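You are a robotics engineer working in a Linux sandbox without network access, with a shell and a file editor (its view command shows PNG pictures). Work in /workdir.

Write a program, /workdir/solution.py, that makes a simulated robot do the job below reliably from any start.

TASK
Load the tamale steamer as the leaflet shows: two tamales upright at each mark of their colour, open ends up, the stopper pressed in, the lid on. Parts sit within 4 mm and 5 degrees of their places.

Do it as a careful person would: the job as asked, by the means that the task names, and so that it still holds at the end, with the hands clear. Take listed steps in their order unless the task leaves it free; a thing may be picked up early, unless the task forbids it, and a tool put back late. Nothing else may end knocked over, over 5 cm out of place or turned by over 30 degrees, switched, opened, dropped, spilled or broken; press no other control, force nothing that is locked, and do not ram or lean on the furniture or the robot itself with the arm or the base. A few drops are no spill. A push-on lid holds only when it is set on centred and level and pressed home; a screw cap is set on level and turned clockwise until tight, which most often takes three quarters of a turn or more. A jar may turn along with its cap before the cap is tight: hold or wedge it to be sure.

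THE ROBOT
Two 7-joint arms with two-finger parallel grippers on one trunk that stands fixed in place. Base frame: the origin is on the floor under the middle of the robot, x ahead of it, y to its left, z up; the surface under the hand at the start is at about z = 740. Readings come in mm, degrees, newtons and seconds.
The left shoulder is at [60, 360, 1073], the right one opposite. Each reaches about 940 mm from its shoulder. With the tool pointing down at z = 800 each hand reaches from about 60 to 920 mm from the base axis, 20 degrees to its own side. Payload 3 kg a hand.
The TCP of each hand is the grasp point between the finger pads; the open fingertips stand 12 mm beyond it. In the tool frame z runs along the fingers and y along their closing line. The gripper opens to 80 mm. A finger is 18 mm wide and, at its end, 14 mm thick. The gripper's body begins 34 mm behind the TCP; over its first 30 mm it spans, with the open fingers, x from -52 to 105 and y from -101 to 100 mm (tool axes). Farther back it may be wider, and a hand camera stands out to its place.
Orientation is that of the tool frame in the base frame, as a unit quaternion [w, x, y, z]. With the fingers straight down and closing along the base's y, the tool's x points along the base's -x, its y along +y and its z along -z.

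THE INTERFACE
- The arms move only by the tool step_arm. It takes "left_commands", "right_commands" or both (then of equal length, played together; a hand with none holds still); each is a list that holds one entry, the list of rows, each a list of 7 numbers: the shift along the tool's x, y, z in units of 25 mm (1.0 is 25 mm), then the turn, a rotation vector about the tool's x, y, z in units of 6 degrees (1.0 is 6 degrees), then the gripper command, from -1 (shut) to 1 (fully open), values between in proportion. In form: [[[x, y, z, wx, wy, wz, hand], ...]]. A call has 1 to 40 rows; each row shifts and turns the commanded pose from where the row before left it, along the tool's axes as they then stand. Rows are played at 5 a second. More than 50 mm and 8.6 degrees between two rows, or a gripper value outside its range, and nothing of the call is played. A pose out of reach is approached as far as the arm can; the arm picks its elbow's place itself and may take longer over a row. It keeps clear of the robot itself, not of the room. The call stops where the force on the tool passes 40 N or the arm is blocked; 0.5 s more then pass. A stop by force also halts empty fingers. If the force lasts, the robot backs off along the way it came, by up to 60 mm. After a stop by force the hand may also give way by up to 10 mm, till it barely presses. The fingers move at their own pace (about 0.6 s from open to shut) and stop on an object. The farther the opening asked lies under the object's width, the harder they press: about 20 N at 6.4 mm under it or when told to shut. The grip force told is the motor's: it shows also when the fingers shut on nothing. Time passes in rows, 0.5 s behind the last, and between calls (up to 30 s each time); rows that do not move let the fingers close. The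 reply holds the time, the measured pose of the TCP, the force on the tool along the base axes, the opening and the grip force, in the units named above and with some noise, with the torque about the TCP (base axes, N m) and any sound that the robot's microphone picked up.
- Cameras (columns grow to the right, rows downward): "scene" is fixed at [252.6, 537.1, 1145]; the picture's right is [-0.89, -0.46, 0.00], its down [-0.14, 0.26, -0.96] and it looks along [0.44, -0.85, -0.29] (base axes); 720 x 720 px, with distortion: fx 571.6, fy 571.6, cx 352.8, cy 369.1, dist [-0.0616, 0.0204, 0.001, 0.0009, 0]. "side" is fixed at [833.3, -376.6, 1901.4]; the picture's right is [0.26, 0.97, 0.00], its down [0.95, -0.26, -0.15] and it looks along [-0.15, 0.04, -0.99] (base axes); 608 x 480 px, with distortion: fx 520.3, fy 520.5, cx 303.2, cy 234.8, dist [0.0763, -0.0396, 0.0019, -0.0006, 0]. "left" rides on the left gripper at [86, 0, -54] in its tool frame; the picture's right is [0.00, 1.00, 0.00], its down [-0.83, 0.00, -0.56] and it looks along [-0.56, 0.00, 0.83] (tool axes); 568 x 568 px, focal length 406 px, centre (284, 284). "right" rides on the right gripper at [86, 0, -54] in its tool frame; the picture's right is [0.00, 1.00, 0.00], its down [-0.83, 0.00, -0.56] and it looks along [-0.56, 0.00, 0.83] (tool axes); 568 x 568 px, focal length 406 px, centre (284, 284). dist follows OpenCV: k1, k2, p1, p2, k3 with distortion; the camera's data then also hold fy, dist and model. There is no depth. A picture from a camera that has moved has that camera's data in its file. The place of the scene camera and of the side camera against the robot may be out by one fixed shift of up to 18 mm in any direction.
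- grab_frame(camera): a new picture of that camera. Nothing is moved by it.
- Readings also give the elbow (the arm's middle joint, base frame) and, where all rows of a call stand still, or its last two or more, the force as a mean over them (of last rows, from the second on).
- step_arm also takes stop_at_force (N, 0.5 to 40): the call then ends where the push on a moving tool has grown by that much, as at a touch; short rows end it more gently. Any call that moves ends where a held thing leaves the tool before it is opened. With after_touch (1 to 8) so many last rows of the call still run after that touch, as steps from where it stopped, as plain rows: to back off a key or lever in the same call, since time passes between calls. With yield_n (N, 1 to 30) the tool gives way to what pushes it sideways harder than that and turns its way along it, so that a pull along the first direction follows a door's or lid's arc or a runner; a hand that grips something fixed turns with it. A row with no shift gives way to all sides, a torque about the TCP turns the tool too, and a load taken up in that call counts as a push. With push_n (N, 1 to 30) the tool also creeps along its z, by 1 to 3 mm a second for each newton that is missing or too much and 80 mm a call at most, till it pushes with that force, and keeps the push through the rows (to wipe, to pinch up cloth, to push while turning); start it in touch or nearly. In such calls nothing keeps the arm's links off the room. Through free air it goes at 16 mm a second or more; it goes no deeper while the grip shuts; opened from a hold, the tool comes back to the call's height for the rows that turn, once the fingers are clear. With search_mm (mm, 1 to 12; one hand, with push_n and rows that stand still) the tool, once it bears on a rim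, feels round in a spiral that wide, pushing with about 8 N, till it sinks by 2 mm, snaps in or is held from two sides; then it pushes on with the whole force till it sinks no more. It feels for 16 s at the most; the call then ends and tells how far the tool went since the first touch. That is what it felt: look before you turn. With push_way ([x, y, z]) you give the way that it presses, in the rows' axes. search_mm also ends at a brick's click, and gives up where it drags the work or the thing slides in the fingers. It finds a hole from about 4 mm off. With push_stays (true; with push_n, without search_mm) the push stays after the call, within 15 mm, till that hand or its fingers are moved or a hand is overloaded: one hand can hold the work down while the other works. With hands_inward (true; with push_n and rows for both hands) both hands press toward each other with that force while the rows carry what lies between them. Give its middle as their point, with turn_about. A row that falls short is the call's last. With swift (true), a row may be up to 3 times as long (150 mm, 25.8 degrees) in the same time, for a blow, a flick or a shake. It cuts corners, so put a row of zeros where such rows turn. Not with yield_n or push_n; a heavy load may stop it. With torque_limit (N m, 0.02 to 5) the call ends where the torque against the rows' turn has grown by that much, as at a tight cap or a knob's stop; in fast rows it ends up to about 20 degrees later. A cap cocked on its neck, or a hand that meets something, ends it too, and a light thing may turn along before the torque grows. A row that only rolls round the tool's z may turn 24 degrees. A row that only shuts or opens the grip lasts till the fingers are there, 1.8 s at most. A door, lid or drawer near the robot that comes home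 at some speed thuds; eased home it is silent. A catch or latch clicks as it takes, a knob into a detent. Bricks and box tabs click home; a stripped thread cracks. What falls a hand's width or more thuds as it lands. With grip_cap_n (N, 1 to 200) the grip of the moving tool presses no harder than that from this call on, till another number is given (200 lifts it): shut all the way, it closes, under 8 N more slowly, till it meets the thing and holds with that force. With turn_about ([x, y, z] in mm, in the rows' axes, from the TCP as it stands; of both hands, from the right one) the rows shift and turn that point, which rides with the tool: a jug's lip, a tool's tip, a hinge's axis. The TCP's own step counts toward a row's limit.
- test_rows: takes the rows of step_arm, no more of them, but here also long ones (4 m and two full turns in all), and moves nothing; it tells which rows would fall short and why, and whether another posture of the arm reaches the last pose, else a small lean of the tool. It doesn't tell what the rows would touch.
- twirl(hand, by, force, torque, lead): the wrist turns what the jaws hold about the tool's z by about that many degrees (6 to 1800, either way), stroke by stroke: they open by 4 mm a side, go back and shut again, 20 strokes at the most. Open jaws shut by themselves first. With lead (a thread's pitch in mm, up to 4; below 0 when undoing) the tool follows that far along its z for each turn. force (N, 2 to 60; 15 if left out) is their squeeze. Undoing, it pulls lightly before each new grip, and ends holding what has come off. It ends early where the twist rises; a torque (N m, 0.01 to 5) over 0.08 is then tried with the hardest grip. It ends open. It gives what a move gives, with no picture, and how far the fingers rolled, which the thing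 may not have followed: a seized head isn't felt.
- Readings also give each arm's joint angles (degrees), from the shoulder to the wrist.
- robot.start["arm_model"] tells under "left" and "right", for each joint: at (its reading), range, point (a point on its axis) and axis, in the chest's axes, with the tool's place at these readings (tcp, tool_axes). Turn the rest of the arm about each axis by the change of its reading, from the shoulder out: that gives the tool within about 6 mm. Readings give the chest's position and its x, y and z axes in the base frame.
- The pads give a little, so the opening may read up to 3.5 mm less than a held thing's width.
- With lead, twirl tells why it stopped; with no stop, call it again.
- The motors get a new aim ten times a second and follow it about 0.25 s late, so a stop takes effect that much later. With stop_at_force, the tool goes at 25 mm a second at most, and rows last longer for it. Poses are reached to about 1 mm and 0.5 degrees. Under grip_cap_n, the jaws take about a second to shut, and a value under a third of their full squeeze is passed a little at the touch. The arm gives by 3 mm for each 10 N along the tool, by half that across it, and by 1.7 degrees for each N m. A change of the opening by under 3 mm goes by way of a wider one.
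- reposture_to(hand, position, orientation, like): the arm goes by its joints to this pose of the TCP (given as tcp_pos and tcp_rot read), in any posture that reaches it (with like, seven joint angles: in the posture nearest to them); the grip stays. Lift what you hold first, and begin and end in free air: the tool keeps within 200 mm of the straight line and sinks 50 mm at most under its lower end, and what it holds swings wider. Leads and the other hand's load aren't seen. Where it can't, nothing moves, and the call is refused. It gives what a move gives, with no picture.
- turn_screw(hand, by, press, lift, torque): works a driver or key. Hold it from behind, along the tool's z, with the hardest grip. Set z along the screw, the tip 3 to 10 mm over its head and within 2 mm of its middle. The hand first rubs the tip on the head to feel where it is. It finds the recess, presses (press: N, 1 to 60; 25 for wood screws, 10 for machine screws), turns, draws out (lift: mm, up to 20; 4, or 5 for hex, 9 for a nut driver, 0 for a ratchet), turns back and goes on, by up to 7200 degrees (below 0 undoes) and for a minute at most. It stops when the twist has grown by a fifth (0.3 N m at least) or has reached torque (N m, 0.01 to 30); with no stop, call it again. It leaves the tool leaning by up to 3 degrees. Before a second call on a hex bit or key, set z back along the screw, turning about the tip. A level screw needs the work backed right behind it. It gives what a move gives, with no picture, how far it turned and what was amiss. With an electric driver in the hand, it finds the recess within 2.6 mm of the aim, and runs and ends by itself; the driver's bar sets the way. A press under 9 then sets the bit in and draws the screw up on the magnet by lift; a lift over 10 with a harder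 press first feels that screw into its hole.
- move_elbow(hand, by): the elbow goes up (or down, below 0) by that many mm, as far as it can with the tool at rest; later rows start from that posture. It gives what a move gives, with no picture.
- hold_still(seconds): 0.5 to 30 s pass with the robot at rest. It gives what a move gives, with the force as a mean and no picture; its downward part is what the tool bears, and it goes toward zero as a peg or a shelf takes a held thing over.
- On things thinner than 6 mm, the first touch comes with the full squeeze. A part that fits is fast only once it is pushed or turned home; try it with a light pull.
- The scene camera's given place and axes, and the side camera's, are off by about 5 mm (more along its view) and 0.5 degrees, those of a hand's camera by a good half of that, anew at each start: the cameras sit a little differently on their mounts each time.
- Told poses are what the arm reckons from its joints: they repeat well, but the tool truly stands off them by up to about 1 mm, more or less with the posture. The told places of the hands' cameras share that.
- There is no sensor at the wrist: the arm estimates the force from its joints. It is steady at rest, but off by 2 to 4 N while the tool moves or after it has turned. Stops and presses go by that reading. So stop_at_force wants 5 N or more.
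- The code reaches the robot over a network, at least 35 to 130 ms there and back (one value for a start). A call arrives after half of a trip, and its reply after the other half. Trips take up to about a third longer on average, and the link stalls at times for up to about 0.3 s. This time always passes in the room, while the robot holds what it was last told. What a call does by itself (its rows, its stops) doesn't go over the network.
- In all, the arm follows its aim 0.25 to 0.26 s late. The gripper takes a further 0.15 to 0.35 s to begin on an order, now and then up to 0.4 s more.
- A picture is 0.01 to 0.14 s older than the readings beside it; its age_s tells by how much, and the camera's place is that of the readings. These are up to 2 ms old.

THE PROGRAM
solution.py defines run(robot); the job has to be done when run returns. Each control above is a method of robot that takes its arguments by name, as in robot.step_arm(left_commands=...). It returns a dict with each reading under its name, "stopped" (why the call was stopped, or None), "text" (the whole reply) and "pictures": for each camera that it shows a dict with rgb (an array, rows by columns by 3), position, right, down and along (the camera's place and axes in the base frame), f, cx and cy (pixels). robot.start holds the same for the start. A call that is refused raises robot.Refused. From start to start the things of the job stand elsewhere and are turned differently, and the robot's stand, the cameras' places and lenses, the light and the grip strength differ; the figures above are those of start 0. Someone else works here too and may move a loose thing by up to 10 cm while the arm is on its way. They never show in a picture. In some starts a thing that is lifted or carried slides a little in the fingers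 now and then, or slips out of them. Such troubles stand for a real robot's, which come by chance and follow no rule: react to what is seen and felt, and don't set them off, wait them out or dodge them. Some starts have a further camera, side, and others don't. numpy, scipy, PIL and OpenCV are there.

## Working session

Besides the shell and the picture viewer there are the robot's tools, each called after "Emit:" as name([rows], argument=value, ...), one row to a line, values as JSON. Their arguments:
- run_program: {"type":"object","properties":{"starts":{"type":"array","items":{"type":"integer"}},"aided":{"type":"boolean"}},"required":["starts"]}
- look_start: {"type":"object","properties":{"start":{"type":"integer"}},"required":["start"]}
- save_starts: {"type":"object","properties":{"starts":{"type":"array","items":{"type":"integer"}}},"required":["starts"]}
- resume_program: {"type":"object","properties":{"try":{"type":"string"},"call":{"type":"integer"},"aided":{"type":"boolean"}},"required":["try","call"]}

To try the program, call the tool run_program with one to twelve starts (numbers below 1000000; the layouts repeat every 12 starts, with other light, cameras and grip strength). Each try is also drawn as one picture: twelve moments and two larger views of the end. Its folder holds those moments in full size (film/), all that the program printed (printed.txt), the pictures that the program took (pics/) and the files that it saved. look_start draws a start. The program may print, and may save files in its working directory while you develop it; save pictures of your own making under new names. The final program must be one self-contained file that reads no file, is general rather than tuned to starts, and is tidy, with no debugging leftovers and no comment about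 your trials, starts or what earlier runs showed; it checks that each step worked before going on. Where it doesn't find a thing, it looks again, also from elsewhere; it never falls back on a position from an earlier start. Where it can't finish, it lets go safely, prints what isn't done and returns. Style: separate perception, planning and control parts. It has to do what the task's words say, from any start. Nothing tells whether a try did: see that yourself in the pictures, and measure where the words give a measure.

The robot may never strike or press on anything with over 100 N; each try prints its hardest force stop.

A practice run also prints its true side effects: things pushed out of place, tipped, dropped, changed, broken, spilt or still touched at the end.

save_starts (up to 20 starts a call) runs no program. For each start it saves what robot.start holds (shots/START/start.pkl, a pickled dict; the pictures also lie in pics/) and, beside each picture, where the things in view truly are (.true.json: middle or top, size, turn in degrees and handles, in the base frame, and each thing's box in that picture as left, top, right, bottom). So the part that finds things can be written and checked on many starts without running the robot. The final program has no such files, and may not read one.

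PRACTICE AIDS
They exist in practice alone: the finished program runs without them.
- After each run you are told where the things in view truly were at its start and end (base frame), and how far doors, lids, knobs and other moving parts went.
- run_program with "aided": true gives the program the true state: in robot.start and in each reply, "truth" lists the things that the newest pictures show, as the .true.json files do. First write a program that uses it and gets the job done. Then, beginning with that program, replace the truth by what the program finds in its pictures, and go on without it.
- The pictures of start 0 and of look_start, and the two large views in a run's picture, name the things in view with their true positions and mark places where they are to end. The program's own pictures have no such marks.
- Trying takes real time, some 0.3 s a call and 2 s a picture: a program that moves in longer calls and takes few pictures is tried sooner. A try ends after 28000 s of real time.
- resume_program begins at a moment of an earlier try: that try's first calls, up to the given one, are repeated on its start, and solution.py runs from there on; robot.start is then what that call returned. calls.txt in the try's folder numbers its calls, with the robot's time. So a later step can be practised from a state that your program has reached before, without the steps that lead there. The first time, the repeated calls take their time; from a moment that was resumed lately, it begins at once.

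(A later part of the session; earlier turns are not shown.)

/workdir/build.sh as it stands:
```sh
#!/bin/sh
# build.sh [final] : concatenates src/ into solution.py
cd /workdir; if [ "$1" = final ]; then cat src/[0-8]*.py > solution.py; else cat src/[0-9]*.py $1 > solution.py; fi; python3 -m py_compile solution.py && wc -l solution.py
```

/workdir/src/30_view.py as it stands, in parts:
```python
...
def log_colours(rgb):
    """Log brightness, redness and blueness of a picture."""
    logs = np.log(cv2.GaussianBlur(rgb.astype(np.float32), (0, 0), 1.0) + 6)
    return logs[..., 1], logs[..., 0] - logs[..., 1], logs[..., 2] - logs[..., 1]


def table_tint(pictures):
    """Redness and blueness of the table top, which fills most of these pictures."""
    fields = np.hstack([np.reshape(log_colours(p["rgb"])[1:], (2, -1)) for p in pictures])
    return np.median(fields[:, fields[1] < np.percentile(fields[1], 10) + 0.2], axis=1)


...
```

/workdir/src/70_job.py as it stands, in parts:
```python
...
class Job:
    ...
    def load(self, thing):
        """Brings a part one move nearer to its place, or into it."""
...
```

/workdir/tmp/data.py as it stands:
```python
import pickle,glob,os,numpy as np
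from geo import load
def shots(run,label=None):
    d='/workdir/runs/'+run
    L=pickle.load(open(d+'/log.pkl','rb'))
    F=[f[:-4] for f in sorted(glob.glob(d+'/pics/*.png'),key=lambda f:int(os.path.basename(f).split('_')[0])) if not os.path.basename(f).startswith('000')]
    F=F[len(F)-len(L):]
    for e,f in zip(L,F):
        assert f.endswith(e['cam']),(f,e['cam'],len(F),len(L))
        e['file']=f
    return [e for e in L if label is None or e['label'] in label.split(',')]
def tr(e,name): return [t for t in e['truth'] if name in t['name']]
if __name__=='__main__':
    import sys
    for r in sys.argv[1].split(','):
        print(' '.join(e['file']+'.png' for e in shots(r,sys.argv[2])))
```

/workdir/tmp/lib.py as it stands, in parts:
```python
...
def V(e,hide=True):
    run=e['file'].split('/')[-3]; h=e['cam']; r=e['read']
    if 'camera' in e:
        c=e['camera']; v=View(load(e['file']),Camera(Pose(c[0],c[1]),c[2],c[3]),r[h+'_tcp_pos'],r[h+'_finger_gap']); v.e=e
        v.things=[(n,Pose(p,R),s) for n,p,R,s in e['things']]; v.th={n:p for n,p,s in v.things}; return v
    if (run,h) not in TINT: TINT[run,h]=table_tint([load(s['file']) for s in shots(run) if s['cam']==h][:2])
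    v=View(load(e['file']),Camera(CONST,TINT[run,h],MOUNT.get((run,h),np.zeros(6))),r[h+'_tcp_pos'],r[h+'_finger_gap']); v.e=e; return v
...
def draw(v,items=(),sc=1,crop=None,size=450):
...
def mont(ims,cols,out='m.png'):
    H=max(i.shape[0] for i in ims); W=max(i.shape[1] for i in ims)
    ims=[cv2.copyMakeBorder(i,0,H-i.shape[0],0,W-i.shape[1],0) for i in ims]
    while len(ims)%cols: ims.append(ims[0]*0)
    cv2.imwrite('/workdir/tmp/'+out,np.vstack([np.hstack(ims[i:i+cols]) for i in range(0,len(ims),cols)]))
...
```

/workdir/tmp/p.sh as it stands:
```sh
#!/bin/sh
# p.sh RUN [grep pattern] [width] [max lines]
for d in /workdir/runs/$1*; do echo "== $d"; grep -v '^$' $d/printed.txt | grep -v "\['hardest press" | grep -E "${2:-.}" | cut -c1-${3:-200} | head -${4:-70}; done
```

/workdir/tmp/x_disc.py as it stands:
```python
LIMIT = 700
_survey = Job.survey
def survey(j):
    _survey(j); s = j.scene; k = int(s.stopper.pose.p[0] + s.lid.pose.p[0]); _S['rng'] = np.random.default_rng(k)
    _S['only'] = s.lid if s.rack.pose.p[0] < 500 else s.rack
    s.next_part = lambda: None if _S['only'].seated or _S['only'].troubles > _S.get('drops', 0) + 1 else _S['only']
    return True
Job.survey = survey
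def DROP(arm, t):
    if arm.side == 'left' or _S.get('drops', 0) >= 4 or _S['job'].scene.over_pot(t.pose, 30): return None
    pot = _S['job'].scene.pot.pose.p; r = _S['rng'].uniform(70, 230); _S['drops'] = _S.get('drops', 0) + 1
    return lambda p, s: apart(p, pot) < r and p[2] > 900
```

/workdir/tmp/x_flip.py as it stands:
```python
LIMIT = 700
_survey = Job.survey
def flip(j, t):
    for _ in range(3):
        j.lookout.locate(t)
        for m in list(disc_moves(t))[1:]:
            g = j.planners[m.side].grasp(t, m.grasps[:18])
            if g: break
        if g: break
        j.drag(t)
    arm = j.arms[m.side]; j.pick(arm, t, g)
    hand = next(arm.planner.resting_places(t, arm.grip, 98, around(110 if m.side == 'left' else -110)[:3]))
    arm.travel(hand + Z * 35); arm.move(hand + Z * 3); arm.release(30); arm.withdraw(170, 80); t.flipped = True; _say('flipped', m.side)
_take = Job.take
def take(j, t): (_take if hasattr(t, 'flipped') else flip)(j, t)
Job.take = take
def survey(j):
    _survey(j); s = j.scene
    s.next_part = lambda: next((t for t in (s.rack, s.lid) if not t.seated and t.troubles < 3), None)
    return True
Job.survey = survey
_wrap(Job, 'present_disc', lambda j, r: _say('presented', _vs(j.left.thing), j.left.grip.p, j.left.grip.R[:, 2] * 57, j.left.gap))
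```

```bash
cd /workdir/tmp; cat > t11.py <<'E'
from lib import *
R={}
for d in glob.glob('../shots/*/start.pkl'):
    n=int(d.split('/')[2]); st=pickle.load(open(d,'rb'))
    for c in ('right','left'):
        p=st['pictures'][c]; L,r,b=log_colours(p['rgb']); t=table_tint([p]); m=(abs(r-t[0])<.08)&(abs(b-t[1])<.1)
        g=p['rgb'].astype(np.float32); hp=(g-cv2.GaussianBlur(g,(0,0),1.2)); noise=np.median(abs(hp[...,0]-hp[...,1]*1.2)[m])
        G=g[...,1]; a=np.hypot(*np.gradient(cv2.GaussianBlur(G,(0,0),.7))); bb=np.hypot(*np.gradient(cv2.GaussianBlur(G,(0,0),2.5)))
        R[n,c]=[np.exp(np.median(L[m]))-6,*t,noise,np.percentile(a,99.5)/np.percentile(bb,99.5)]
for c in ('right','left'):
  for i,nm in enumerate('bright red blue noise sharp'.split()):
    o=sorted((v[i],k[0]) for k,v in R.items() if k[1]==c)
    print(c,nm,' '.join('%d:%.2f'%(k,v) for v,k in o[:4]),'| med %.2f |'%o[len(o)//2][0],' '.join('%d:%.2f'%(k,v) for v,k in o[-4:]),'| 59: %.2f 10: %.2f'%(R[59,c][i],R[10,c][i]))
E
python3 t11.py
```

```text
right bright 93:120.55 42:122.37 103:122.83 27:123.88 | med 145.08 | 9:172.08 67:174.43 110:182.45 113:184.96 | 59: 164.36 10: 136.09
right red 6:0.17 26:0.19 87:0.19 40:0.20 | med 0.25 | 4:0.31 80:0.31 32:0.32 27:0.33 | 59: 0.28 10: 0.24
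right blue 27:-0.56 91:-0.54 32:-0.50 115:-0.50 | med -0.43 | 65:-0.35 105:-0.35 26:-0.35 6:-0.33 | 59: -0.46 10: -0.35
right noise 107:0.40 105:0.43 66:0.44 91:0.44 | med 0.69 | 87:1.01 26:1.06 113:1.09 25:1.11 | 59: 0.80 10: 0.80
right sharp 10:1.82 74:1.84 107:1.96 65:2.02 | med 2.48 | 67:2.95 110:3.14 62:3.14 86:3.28 | 59: 2.27 10: 1.82
left bright 64:117.38 61:121.24 32:122.38 3:122.39 | med 149.36 | 40:178.96 31:181.66 107:186.75 74:200.80 | 59: 142.04 10: 155.11
left red 107:0.18 71:0.19 94:0.20 74:0.20 | med 0.25 | 84:0.30 117:0.31 93:0.32 24:0.35 | 59: 0.24 10: 0.23
left blue 24:-0.52 93:-0.51 115:-0.51 91:-0.50 | med -0.43 | 7:-0.35 33:-0.35 6:-0.35 10:-0.33 | 59: -0.43 10: -0.33
left noise 110:0.41 108:0.42 10:0.44 64:0.45 | med 0.62 | 66:1.11 80:1.12 118:1.14 74:1.50 | 59: 0.46 10: 0.44
left sharp 38:2.14 90:2.14 10:2.15 110:2.23 | med 3.02 | 73:3.44 67:3.45 114:3.57 68:3.63 | 59: 2.98 10: 2.15
```

```bash
cd /workdir; ./build.sh
```

```text
2093 solution.py
```

Emit:
run_program(starts=[113,110,74,107,93,27,26,64], aided=true)

```text
start 113: the program ran to its end; ended at 1235 s after 630 calls; force stops 0; side effects: none; picture: runs/031_start113/film.png
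truly, at the start (base frame, mm): steaming rack middle [538.0, 71.0, 769.0], turned 43.0 degrees; wide divider middle [785.0, 145.0, 788.0], turned -1.0 degrees; narrow divider middle [786.0, 193.0, 788.0], turned -1.0 degrees; banana leaf tamale middle [611.0, -485.0, 760.0], turned -85.0 degrees; banana leaf tamale middle [745.0, -552.0, 760.0], turned -89.0 degrees; corn husk tamale middle [615.0, -555.0, 760.0], turned -86.0 degrees; corn husk tamale middle [621.0, -694.0, 760.0], turned -88.0 degrees; banana leaf tamale middle [618.0, -623.0, 760.0], turned -85.0 degrees; banana leaf tamale middle [751.0, -689.0, 760.0], turned -89.0 degrees; corn husk tamale middle [741.0, -480.0, 760.0], turned -86.0 degrees; corn husk tamale middle [748.0, -620.0, 760.0], turned -88.0 degrees; steamer lid middle [881.0, -14.0, 766.0], turned -92.0 degrees; filler stopper middle [545.0, -223.0, 754.0], turned 56.0 degrees
truly, at the end (base frame, mm): steaming rack middle [768.0, -239.0, 773.0], turned 54.0 degrees; wide divider middle [768.0, -239.0, 816.0], turned -90.0 degrees; narrow divider middle [768.0, -239.0, 816.0], turned -180.0 degrees; banana leaf tamale middle [708.0, -213.0, 828.0], turned 135.0 degrees; banana leaf tamale middle [741.0, -182.0, 828.0], turned 135.0 degrees; corn husk tamale middle [824.0, -214.0, 828.0], turned 45.0 degrees; corn husk tamale middle [709.0, -263.0, 828.0], turned 44.0 degrees; banana leaf tamale middle [824.0, -263.0, 828.0], turned 135.0 degrees; banana leaf tamale middle [791.0, -296.0, 828.0], turned 135.0 degrees; corn husk tamale middle [792.0, -181.0, 828.0], turned 45.0 degrees; corn husk tamale middle [742.0, -297.0, 828.0], turned 45.0 degrees; steamer lid middle [767.0, -239.0, 918.0], turned -118.0 degrees; filler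 stopper middle [641.0, -239.0, 792.0], turned -24.0 degrees; crank nut middle [545.0, 380.0, 748.0], turned -90.0 degrees; mill crank middle [547.0, 493.0, 777.0], turned -87.0 degrees; corn hopper middle [650.0, 370.0, 767.0], turned -90.0 degrees

start 110: the program ran to its end; ended at 2602 s after 1091 calls; force stops 0; side effects: none; picture: runs/031_start110/film.png
truly, at the start (base frame, mm): steaming rack middle [459.0, -214.0, 769.0], turned 179.0 degrees; wide divider middle [617.0, 116.0, 788.0], turned -36.0 degrees; narrow divider middle [645.0, 155.0, 788.0], turned -36.0 degrees; banana leaf tamale middle [539.0, -436.0, 760.0], turned -92.0 degrees; banana leaf tamale middle [663.0, -518.0, 760.0], turned -96.0 degrees; corn husk tamale middle [534.0, -506.0, 760.0], turned -93.0 degrees; corn husk tamale middle [524.0, -645.0, 760.0], turned -95.0 degrees; banana leaf tamale middle [529.0, -574.0, 760.0], turned -92.0 degrees; banana leaf tamale middle [653.0, -656.0, 760.0], turned -96.0 degrees; corn husk tamale middle [669.0, -446.0, 760.0], turned -93.0 degrees; corn husk tamale middle [659.0, -586.0, 760.0], turned -95.0 degrees; steamer lid middle [852.0, -1.0, 766.0], turned -89.0 degrees; filler stopper middle [551.0, -51.0, 754.0], turned 46.0 degrees; cone strainer middle [160.0, -645.0, 765.0], turned -180.0 degrees
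truly, at the end (base frame, mm): steaming rack middle [820.0, -258.0, 773.0], turned -173.0 degrees; wide divider middle [823.0, -258.0, 816.0], turned -91.0 degrees; narrow divider middle [823.0, -258.0, 816.0], turned 179.0 degrees; banana leaf tamale middle [443.0, -219.0, 792.0], turned -26.0 degrees; banana leaf tamale middle [796.0, -199.0, 828.0], turned 135.0 degrees; corn husk tamale middle [877.0, -233.0, 828.0], turned 45.0 degrees; corn husk tamale middle [561.0, -220.0, 792.0], turned 5.0 degrees; banana leaf tamale middle [878.0, -282.0, 828.0], turned 134.0 degrees; banana leaf tamale middle [845.0, -315.0, 828.0], turned 135.0 degrees; corn husk tamale middle [846.0, -200.0, 828.0], turned 45.0 degrees; corn husk tamale middle [795.0, -314.0, 828.0], turned 43.0 degrees; steamer lid middle [500.0, -61.0, 766.0], turned 98.0 degrees; filler stopper middle [698.0, -257.0, 792.0], turned 25.0 degrees; steamer pot middle [806.0, -258.0, 820.0], turned -91.0 degrees; crank nut middle [545.0, 380.0, 748.0], turned -90.0 degrees; mill crank middle [547.0, 493.0, 777.0], turned -87.0 degrees

start 74: the program ran to its end; ended at 1234 s after 564 calls; force stops 0; side effects: none; picture: runs/031_start74/film.png
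truly, at the start (base frame, mm): steaming rack middle [459.0, -214.0, 769.0], turned 179.0 degrees; wide divider middle [617.0, 116.0, 788.0], turned -36.0 degrees; narrow divider middle [645.0, 155.0, 788.0], turned -36.0 degrees; banana leaf tamale middle [539.0, -436.0, 760.0], turned -92.0 degrees; banana leaf tamale middle [663.0, -518.0, 760.0], turned -96.0 degrees; corn husk tamale middle [534.0, -506.0, 760.0], turned -93.0 degrees; corn husk tamale middle [524.0, -645.0, 760.0], turned -95.0 degrees; banana leaf tamale middle [529.0, -574.0, 760.0], turned -92.0 degrees; banana leaf tamale middle [653.0, -656.0, 760.0], turned -96.0 degrees; corn husk tamale middle [669.0, -446.0, 760.0], turned -93.0 degrees; corn husk tamale middle [659.0, -586.0, 760.0], turned -95.0 degrees; steamer lid middle [852.0, -1.0, 766.0], turned -89.0 degrees; filler stopper middle [551.0, -51.0, 754.0], turned 46.0 degrees; tamale tray middle [595.0, -546.0, 746.0], turned -94.0 degrees; divider holder middle [631.0, 136.0, 751.0], turned -36.0 degrees; press lever middle [38.0, -682.0, 774.0], turned 92.0 degrees
truly, at the end (base frame, mm): steaming rack middle [765.0, -239.0, 773.0], turned -170.0 degrees; wide divider middle [764.0, -239.0, 816.0], turned -90.0 degrees; narrow divider middle [764.0, -239.0, 816.0], turned -180.0 degrees; banana leaf tamale middle [707.0, -215.0, 828.0], turned 135.0 degrees; banana leaf tamale middle [740.0, -181.0, 828.0], turned 136.0 degrees; corn husk tamale middle [534.0, -506.0, 760.0], turned -93.0 degrees; corn husk tamale middle [524.0, -645.0, 760.0], turned -95.0 degrees; banana leaf tamale middle [822.0, -264.0, 828.0], turned 136.0 degrees; banana leaf tamale middle [789.0, -296.0, 828.0], turned 135.0 degrees; corn husk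 tamale middle [788.0, -179.0, 828.0], turned 45.0 degrees; corn husk tamale middle [659.0, -586.0, 760.0], turned -95.0 degrees; steamer lid middle [852.0, -1.0, 766.0], turned -89.0 degrees; filler stopper middle [639.0, -240.0, 792.0], turned 26.0 degrees; crank nut middle [545.0, 380.0, 748.0], turned -90.0 degrees; mill crank middle [547.0, 493.0, 777.0], turned -87.0 degrees; corn hopper middle [650.0, 370.0, 767.0], turned -90.0 degrees

start 107: the program ran to its end; ended at 1272 s after 655 calls; force stops 0; side effects: none; picture: runs/031_start107/film.png
truly, at the start (base frame, mm): steaming rack middle [655.0, -5.0, 769.0], turned -90.0 degrees; wide divider middle [742.0, 133.0, 788.0], turned 8.0 degrees; narrow divider middle [735.0, 180.0, 788.0], turned 8.0 degrees; banana leaf tamale middle [622.0, -456.0, 760.0], turned -94.0 degrees; banana leaf tamale middle [744.0, -541.0, 760.0], turned -98.0 degrees; corn husk tamale middle [615.0, -525.0, 760.0], turned -95.0 degrees; corn husk tamale middle [601.0, -664.0, 760.0], turned -97.0 degrees; banana leaf tamale middle [609.0, -593.0, 760.0], turned -94.0 degrees; banana leaf tamale middle [731.0, -678.0, 760.0], turned -98.0 degrees; corn husk tamale middle [752.0, -469.0, 760.0], turned -95.0 degrees; corn husk tamale middle [738.0, -609.0, 760.0], turned -97.0 degrees; steamer lid middle [875.0, -20.0, 766.0], turned -90.0 degrees; filler stopper middle [457.0, -172.0, 754.0], turned 35.0 degrees; mill crank middle [547.0, 493.0, 777.0], turned -87.0 degrees; crank nut middle [545.0, 380.0, 748.0], turned -90.0 degrees; bearing bush middle [610.0, 495.0, 751.0], turned -90.0 degrees
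truly, at the end (base frame, mm): steaming rack middle [766.0, -241.0, 773.0], turned -80.0 degrees; wide divider middle [765.0, -239.0, 816.0], turned -90.0 degrees; narrow divider middle [765.0, -239.0, 816.0], turned 180.0 degrees; banana leaf tamale middle [707.0, -215.0, 828.0], turned 136.0 degrees; banana leaf tamale middle [741.0, -182.0, 828.0], turned 136.0 degrees; corn husk tamale middle [790.0, -182.0, 828.0], turned 45.0 degrees; corn husk tamale middle [707.0, -262.0, 828.0], turned 45.0 degrees; banana leaf tamale middle [824.0, -264.0, 828.0], turned 135.0 degrees; banana leaf tamale middle [790.0, -297.0, 828.0], turned 135.0 degrees; corn husk tamale middle [823.0, -215.0, 828.0], turned 44.0 degrees; corn husk tamale middle [741.0, -296.0, 828.0], turned 45.0 degrees; steamer lid middle [765.0, -240.0, 918.0], turned -95.0 degrees; filler stopper middle [640.0, -239.0, 792.0], turned -45.0 degrees; crank nut middle [545.0, 380.0, 748.0], turned -90.0 degrees; mill crank middle [547.0, 493.0, 777.0], turned -87.0 degrees; corn hopper middle [650.0, 370.0, 767.0], turned -90.0 degrees

start 93: the program ran to its end; ended at 1294 s after 682 calls; force stops 0; side effects: none; picture: runs/031_start93/film.png
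truly, at the start (base frame, mm): steaming rack middle [396.0, -89.0, 769.0], turned -1.0 degrees; wide divider middle [818.0, 134.0, 788.0], turned 9.0 degrees; narrow divider middle [811.0, 181.0, 788.0], turned 9.0 degrees; banana leaf tamale middle [613.0, -451.0, 760.0], turned -102.0 degrees; banana leaf tamale middle [721.0, -552.0, 760.0], turned -106.0 degrees; corn husk tamale middle [596.0, -518.0, 760.0], turned -103.0 degrees; corn husk tamale middle [562.0, -654.0, 760.0], turned -105.0 degrees; banana leaf tamale middle [580.0, -584.0, 760.0], turned -102.0 degrees; banana leaf tamale middle [688.0, -686.0, 760.0], turned -106.0 degrees; corn husk tamale middle [739.0, -483.0, 760.0], turned -103.0 degrees; corn husk tamale middle [705.0, -618.0, 760.0], turned -105.0 degrees; steamer lid middle [875.0, -20.0, 766.0], turned -90.0 degrees; filler stopper middle [589.0, -360.0, 754.0], turned 59.0 degrees; steamer pot middle [747.0, -240.0, 820.0], turned -90.0 degrees; tamale tray middle [650.0, -568.0, 746.0], turned -104.0 degrees; divider holder middle [814.0, 157.0, 751.0], turned 9.0 degrees
truly, at the end (base frame, mm): steaming rack middle [767.0, -237.0, 773.0], turned 120.0 degrees; wide divider middle [766.0, -238.0, 816.0], turned -89.0 degrees; narrow divider middle [766.0, -238.0, 816.0], turned -179.0 degrees; banana leaf tamale middle [708.0, -212.0, 828.0], turned 136.0 degrees; banana leaf tamale middle [824.0, -262.0, 828.0], turned 136.0 degrees; corn husk tamale middle [790.0, -179.0, 828.0], turned 45.0 degrees; corn husk tamale middle [708.0, -263.0, 828.0], turned 45.0 degrees; banana leaf tamale middle [741.0, -180.0, 828.0], turned 136.0 degrees; banana leaf tamale middle [791.0, -296.0, 828.0], turned 135.0 degrees; corn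 husk tamale middle [824.0, -212.0, 828.0], turned 45.0 degrees; corn husk tamale middle [743.0, -295.0, 828.0], turned 45.0 degrees; steamer lid middle [766.0, -237.0, 918.0], turned -93.0 degrees; filler stopper middle [641.0, -239.0, 792.0], turned 100.0 degrees; crank nut middle [545.0, 380.0, 748.0], turned -90.0 degrees; mill crank middle [547.0, 493.0, 777.0], turned -87.0 degrees; corn hopper middle [650.0, 370.0, 767.0], turned -90.0 degrees

start 27: the program ran to its end; ended at 1262 s after 647 calls; force stops 0; side effects: none; picture: runs/031_start27/film.png
truly, at the start (base frame, mm): steaming rack middle [656.0, 22.0, 769.0], turned -88.0 degrees; wide divider middle [696.0, 153.0, 788.0], turned -3.0 degrees; narrow divider middle [699.0, 201.0, 788.0], turned -3.0 degrees; banana leaf tamale middle [609.0, -452.0, 760.0], turned -100.0 degrees; banana leaf tamale middle [721.0, -551.0, 760.0], turned -104.0 degrees; corn husk tamale middle [595.0, -521.0, 760.0], turned -101.0 degrees; corn husk tamale middle [566.0, -657.0, 760.0], turned -103.0 degrees; banana leaf tamale middle [581.0, -587.0, 760.0], turned -100.0 degrees; banana leaf tamale middle [693.0, -686.0, 760.0], turned -104.0 degrees; corn husk tamale middle [736.0, -480.0, 760.0], turned -101.0 degrees; corn husk tamale middle [707.0, -617.0, 760.0], turned -103.0 degrees; steamer lid middle [872.0, -5.0, 766.0], turned -95.0 degrees; filler stopper middle [515.0, -203.0, 754.0], turned -104.0 degrees; steamer pot middle [747.0, -240.0, 820.0], turned -90.0 degrees; divider holder middle [697.0, 177.0, 751.0], turned -3.0 degrees
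truly, at the end (base frame, mm): steaming rack middle [765.0, -240.0, 773.0], turned -78.0 degrees; wide divider middle [766.0, -239.0, 816.0], turned -90.0 degrees; narrow divider middle [765.0, -239.0, 816.0], turned 180.0 degrees; banana leaf tamale middle [708.0, -214.0, 828.0], turned 135.0 degrees; banana leaf tamale middle [825.0, -263.0, 828.0], turned 135.0 degrees; corn husk tamale middle [789.0, -182.0, 828.0], turned 44.0 degrees; corn husk tamale middle [708.0, -264.0, 828.0], turned 44.0 degrees; banana leaf tamale middle [740.0, -182.0, 828.0], turned 135.0 degrees; banana leaf tamale middle [789.0, -297.0, 828.0], turned 135.0 degrees; corn husk tamale middle [823.0, -214.0, 828.0], turned 45.0 degrees; corn husk tamale middle [740.0, -298.0, 828.0], turned 44.0 degrees; steamer lid middle [765.0, -239.0, 918.0], turned -118.0 degrees; filler stopper middle [640.0, -239.0, 792.0], turned 176.0 degrees; crank nut middle [545.0, 380.0, 748.0], turned -90.0 degrees; mill crank middle [547.0, 493.0, 777.0], turned -87.0 degrees; corn hopper middle [650.0, 370.0, 767.0], turned -90.0 degrees

start 26: the program ran to its end; ended at 2605 s after 1114 calls; force stops 0; side effects: none; picture: runs/031_start26/film.png
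truly, at the start (base frame, mm): steaming rack middle [459.0, -214.0, 769.0], turned 179.0 degrees; wide divider middle [617.0, 116.0, 788.0], turned -36.0 degrees; narrow divider middle [645.0, 155.0, 788.0], turned -36.0 degrees; banana leaf tamale middle [539.0, -436.0, 760.0], turned -92.0 degrees; banana leaf tamale middle [663.0, -518.0, 760.0], turned -96.0 degrees; corn husk tamale middle [534.0, -506.0, 760.0], turned -93.0 degrees; corn husk tamale middle [524.0, -645.0, 760.0], turned -95.0 degrees; banana leaf tamale middle [529.0, -574.0, 760.0], turned -92.0 degrees; banana leaf tamale middle [653.0, -656.0, 760.0], turned -96.0 degrees; corn husk tamale middle [669.0, -446.0, 760.0], turned -93.0 degrees; corn husk tamale middle [659.0, -586.0, 760.0], turned -95.0 degrees; steamer lid middle [852.0, -1.0, 766.0], turned -89.0 degrees; filler stopper middle [551.0, -51.0, 754.0], turned 46.0 degrees; divider holder middle [631.0, 136.0, 751.0], turned -36.0 degrees; tamale tray middle [595.0, -546.0, 746.0], turned -94.0 degrees
truly, at the end (base frame, mm): steaming rack middle [835.0, -259.0, 773.0], turned -172.0 degrees; wide divider middle [836.0, -259.0, 816.0], turned -91.0 degrees; narrow divider middle [836.0, -259.0, 816.0], turned 179.0 degrees; banana leaf tamale middle [442.0, -218.0, 792.0], turned -41.0 degrees; banana leaf tamale middle [808.0, -199.0, 828.0], turned 134.0 degrees; corn husk tamale middle [890.0, -233.0, 828.0], turned 43.0 degrees; corn husk tamale middle [559.0, -221.0, 792.0], turned 3.0 degrees; banana leaf tamale middle [891.0, -284.0, 828.0], turned 134.0 degrees; banana leaf tamale middle [857.0, -318.0, 828.0], turned 134.0 degrees; corn husk tamale middle [858.0, -200.0, 828.0], turned 44.0 degrees; corn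 husk tamale middle [806.0, -316.0, 828.0], turned 43.0 degrees; steamer lid middle [499.0, -60.0, 766.0], turned 99.0 degrees; filler stopper middle [711.0, -258.0, 792.0], turned 25.0 degrees; crank nut middle [545.0, 380.0, 748.0], turned -90.0 degrees; mill crank middle [547.0, 493.0, 777.0], turned -87.0 degrees; corn hopper middle [650.0, 370.0, 767.0], turned -90.0 degrees

start 64: the program ran to its end; ended at 1218 s after 635 calls; force stops 0; side effects: none; picture: runs/031_start64/film.png
truly, at the start (base frame, mm): steaming rack middle [655.0, -5.0, 769.0], turned -90.0 degrees; wide divider middle [708.0, 138.0, 788.0], turned 16.0 degrees; narrow divider middle [695.0, 184.0, 788.0], turned 16.0 degrees; banana leaf tamale middle [595.0, -448.0, 760.0], turned -103.0 degrees; banana leaf tamale middle [702.0, -552.0, 760.0], turned -107.0 degrees; corn husk tamale middle [577.0, -516.0, 760.0], turned -104.0 degrees; corn husk tamale middle [541.0, -651.0, 760.0], turned -106.0 degrees; banana leaf tamale middle [560.0, -582.0, 760.0], turned -103.0 degrees; banana leaf tamale middle [667.0, -685.0, 760.0], turned -107.0 degrees; corn husk tamale middle [720.0, -483.0, 760.0], turned -104.0 degrees; corn husk tamale middle [685.0, -618.0, 760.0], turned -106.0 degrees; steamer lid middle [891.0, -18.0, 766.0], turned -89.0 degrees; filler stopper middle [584.0, -160.0, 754.0], turned 157.0 degrees; tamale tray middle [630.0, -567.0, 746.0], turned -105.0 degrees; divider holder middle [701.0, 161.0, 751.0], turned 16.0 degrees; steamer pot middle [747.0, -240.0, 820.0], turned -90.0 degrees
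truly, at the end (base frame, mm): steaming rack middle [764.0, -241.0, 773.0], turned -80.0 degrees; wide divider middle [765.0, -240.0, 816.0], turned -90.0 degrees; narrow divider middle [765.0, -240.0, 816.0], turned -180.0 degrees; banana leaf tamale middle [707.0, -215.0, 828.0], turned 135.0 degrees; banana leaf tamale middle [822.0, -265.0, 828.0], turned 135.0 degrees; corn husk tamale middle [789.0, -182.0, 828.0], turned 44.0 degrees; corn husk tamale middle [707.0, -265.0, 828.0], turned 45.0 degrees; banana leaf tamale middle [740.0, -182.0, 828.0], turned 135.0 degrees; banana leaf tamale middle [789.0, -297.0, 828.0], turned 135.0 degrees; corn husk tamale middle [822.0, -215.0, 828.0], turned 45.0 degrees; corn husk tamale middle [740.0, -297.0, 828.0], turned 44.0 degrees; steamer lid middle [765.0, -240.0, 918.0], turned -96.0 degrees; filler stopper middle [639.0, -240.0, 792.0], turned 157.0 degrees; crank nut middle [545.0, 380.0, 748.0], turned -90.0 degrees; corn hopper middle [650.0, 370.0, 767.0], turned -90.0 degrees; bearing bush middle [610.0, 495.0, 751.0], turned -90.0 degrees
```

```bash
cd /workdir; tmp/p.sh 028 'Lo[ao]|Not in|loaded|False|askew|search|felt|Error|rror' 130 16
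```

```text
== /workdir/runs/028*grep: /workdir/runs/028*/printed.txt: No such file or directory
```

```bash
cd /workdir; tmp/p.sh 031 'Lo[ao]|Not in|loaded|False|askew|search|felt|Error|rror' 140 11
```

```text
== /workdir/runs/031_start107
Loading the banana leaf tamale: it slipped out of the right hand.
  [492 936] felt [500.5 -59.3 772. ] left 2.0 yaw 60 pitch 0 open 40
The steamer is loaded.
== /workdir/runs/031_start110
Loading the lid: the pot isn't where it was.
  [603 1129] judge banana False [5.5 3.2 0. ] [ 0.   0.  -1.3] sup 0.94 pot [ 824.8 -257.4  740.4] -0.8  0.0 err [-0.8  1.5  0.4] (134.0 0)
  [603 1129] judge banana False [-4.2 -0.1  0. ] [ 0.   0.  -0.5] sup 0.94 pot [ 824.8 -257.4  740.4] -0.8  0.0 err [-0.8  1.4  0.4] (134.0 
  [603 1129] judge banana False [4.7 0.8 0. ] [0.  0.  1.4] sup 0.89 pot [ 824.8 -257.4  740.4] -0.8  0.0 err [-0.8  1.6  0.4] (134.0 0)
  [603 1129] judge banana False [-3.9 -2.2  0. ] [0. 0. 2.] sup 0.97 pot [ 824.8 -257.4  740.4] -0.8  0.0 err [-0.8  1.7  0.4] (135.0 0)
  [603 1129] judge corn h False [-1.5  4.8  0. ] [0.  0.  0.6] sup 0.91 pot [ 824.8 -257.4  740.4] -0.8  0.0 err [-0.5  1.6  0.4] (45.0 0)
  [603 1129] judge corn h False [-1.9  3.6  0. ] [ 0.   0.  -0.3] sup 0.97 pot [ 824.8 -257.4  740.4] -0.8  0.0 err [-0.9  1.6  0.4] (45.0 0
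  [603 1129] judge corn h False [ 1.8 -5.8  0. ] [ 0.   0.  -0.4] sup 0.94 pot [ 824.8 -257.4  740.4] -0.8  0.0 err [-0.8  0.9  0.4] (43.0 0
  [619 1162] judge banana False [5.6 3.1 0. ] [ 0.   0.  -1.1] sup 0.93 pot [ 824.9 -257.3  740.7] -0.7  0.0 err [-0.8  1.6  0.7] (134.0 0)
  [625 1178] felt [ 759.6 -227.6  886.1] left 5.6 yaw 166 pitch 0 open 46
Loading the banana leaf tamale: the fingers met something on their way down.
== /workdir/runs/031_start113
The steamer is loaded.
== /workdir/runs/031_start26
Loading the lid: the pot isn't where it was.
  [640 1151] judge banana False [5.  3.2 0. ] [ 0.   0.  -1.8] sup 0.91 pot [ 837.2 -259.1  741.6] -0.5  0.0 err [-0.2  0.2  1.6] (134.0 0)
  [640 1151] judge banana False [5.4 0.3 0. ] [0.  0.  1.3] sup 0.89 pot [ 837.2 -259.1  741.6] -0.5  0.0 err [0.3 0.7 1.6] (134.0 0)
  [640 1151] judge banana False [-2.5 -3.4  0. ] [0.  0.  0.8] sup 0.89 pot [ 837.2 -259.1  741.6] -0.5  0.0 err [0.  1.1 1.6] (134.0 0)
  [640 1151] judge corn h False [ 3.  -3.4  0. ] [ 0.   0.  -0.7] sup 0.93 pot [ 837.2 -259.1  741.6] -0.5  0.0 err [-0.3  0.6  1.6] (43.0 0
  [640 1151] judge corn h False [-1.2  6.3  0. ] [ 0.   0.  -0.6] sup 0.94 pot [ 837.2 -259.1  741.6] -0.5  0.0 err [-0.1  1.2  1.6] (44.0 0
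  [640 1151] judge corn h False [-1.5  4.4  0. ] [ 0.   0.  -0.9] sup 0.95 pot [ 837.2 -259.1  741.6] -0.5  0.0 err [0.2 0.9 1.6] (44.0 0)
  [640 1151] judge corn h False [ 2.4 -5.4  0. ] [0.  0.  0.3] sup 0.94 pot [ 837.2 -259.1  741.6] -0.5  0.0 err [-0.3  0.1  1.6] (44.0 0)
  [655 1182] judge banana False [4.9 3.2 0. ] [ 0.   0.  -2.2] sup 0.89 pot [ 837.1 -259.   741.1] -0.5  0.0 err [-0.3  0.3  1.1] (134.0 0)
  [672 1227] judge banana False [5.5 0.3 0. ] [0.  0.  1.3] sup 0.91 pot [ 837.  -258.8  741.8] -0.5  0.0 err [0.1 1.  1.8] (134.0 0)
Loading the banana leaf tamale: it lies where no hand can grip it.
== /workdir/runs/031_start27
The steamer is loaded.
== /workdir/runs/031_start64
The steamer is loaded.
== /workdir/runs/031_start74
  [405 743] judge corn h False [1.4 3.6 0. ] [ 0.   0.  -0.4] sup 0.95 pot [ 765.  -239.1  741. ] 0.2  0.0 err [0.7 0.3 1. ] (45.0 0)
Loading the corn husk tamale: it doesn't sit in its place.
  [408 752] judge corn h False [1.4 3.6 0. ] [ 0.   0.  -0.6] sup 0.94 pot [ 765.  -239.1  741.2] 0.2  0.0 err [0.7 0.4 1.2] (45.0 0)
  [412 761] askew 60 0.53 (array([ 788. , -171.9,  865.1]), 34)
Loading the corn husk tamale: it lies where no hand can grip it.
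  [415 788] judge corn h False [1.4 3.6 0. ] [ 0.   0.  -0.6] sup 0.92 pot [ 765. -239.  741.] 0.2  0.0 err [0.6 0.4 1. ] (45.0 0)
  [423 810] askew 200 0.33 (array([ 800.3, -170.8,  835.3]), 29)
  [423 810] search corn husk tamale
Loading the corn husk tamale: the corn husk tamale is nowhere to be seen.
  [448 887] judge corn h False [1.3 3.6 0. ] [ 0.   0.  -0.5] sup 0.94 pot [ 764.9 -238.9  741. ] 0.2  0.0 err [0.5 0.5 1. ] (45.0 0)
Loading the corn husk tamale: it lies where no hand can grip it.
== /workdir/runs/031_start93
Loading the stopper: the fingers closed to 0 mm, not on the stopper.
Loading the rack: the pot isn't where it was.
The steamer is loaded.
```

```bash
cd /workdir; tmp/p.sh 031_start110 . 260 400 | grep -A4 'STEP lid' | head -6; cd tmp; cat > c.py <<'E'
from lib import *
ims=[]
for e in shots('031_start110'):
    if 565<e['n']<604:
        r=e['read']; print(e['n'],e['label'][:10],e['cam'],[(t['name'][:9],t['centre'][:2]) for t in e['truth'] if 'lid' in t['name'] or 'wide' in t['name']],np.round(r[e['cam']+'_tcp_pos']),np.round(r['left_joint angles']).astype(int).tolist()); ims.append(draw(V(e),sc=.55))
mont(ims[-8:],4)
for n in (0,1,2,3): st=pickle.load(open(f'../shots/{n}/start.pkl','rb')); print(n,st['chest position'])
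E
python3 c.py
```

```text
  [554 1031] STEP lid 12 
Loading the lid: the pot isn't where it was.
  [599 1124] locate lid [499.6 -60.3 765.3] yaw 77 tilt 0.3 err [-1.4 -0.3 -0.7] (-13.0 0) score 0.99
  [603 1129] judge banana False [5.5 3.2 0. ] [ 0.   0.  -1.3] sup 0.94 pot [ 824.8 -257.4  740.4] -0.8  0.0 err [-0.8  1.5  0.4] (134.0 0)
  [603 1129] judge banana False [-4.2 -0.1  0. ] [ 0.   0.  -0.5] sup 0.94 pot [ 824.8 -257.4  740.4] -0.8  0.0 err [-0.8  1.4  0.4] (134.0 0)
574 close_view right [('wide divi', [763.0, -241.0]), ('steamer l', [501.0, -62.0])] [454. -39. 979.] [-3, -35, 0, 148, 0, 68, -3]
576 close_view right [('wide divi', [763.0, -241.0]), ('steamer l', [501.0, -62.0])] [463. -99. 979.] [-3, -35, 0, 148, 0, 68, -3]
587 view_from_ left [('wide divi', [825.0, -258.0]), ('steamer l', [763.0, -239.0])] [ 675.  -28. 1053.] [19, 21, 13, 104, 50, 28, -78]
597 close_view right [('wide divi', [825.0, -258.0]), ('steamer l', [501.0, -60.0])] [451. -38. 978.] [-2, -35, -1, 148, -1, 67, -2]
599 close_view right [('wide divi', [825.0, -258.0]), ('steamer l', [501.0, -60.0])] [464. -97. 980.] [-2, -35, -1, 148, -1, 67, -2]
601 look_into_ right [('wide divi', [825.0, -258.0]), ('steamer l', [501.0, -60.0])] [ 738. -199. 1004.] [-2, -35, -1, 148, -1, 67, -2]
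603 look_into_ right [('wide divi', [825.0, -258.0]), ('steamer l', [501.0, -60.0])] [ 801. -216. 1005.] [-2, -35, -1, 148, -1, 67, -2]
0 [-0.1, -0.0, 1072.9]
1 [0.1, -0.1, 1073.0]
2 [-0.1, 0.0, 1073.2]
3 [0.0, 0.1, 1073.1]
```

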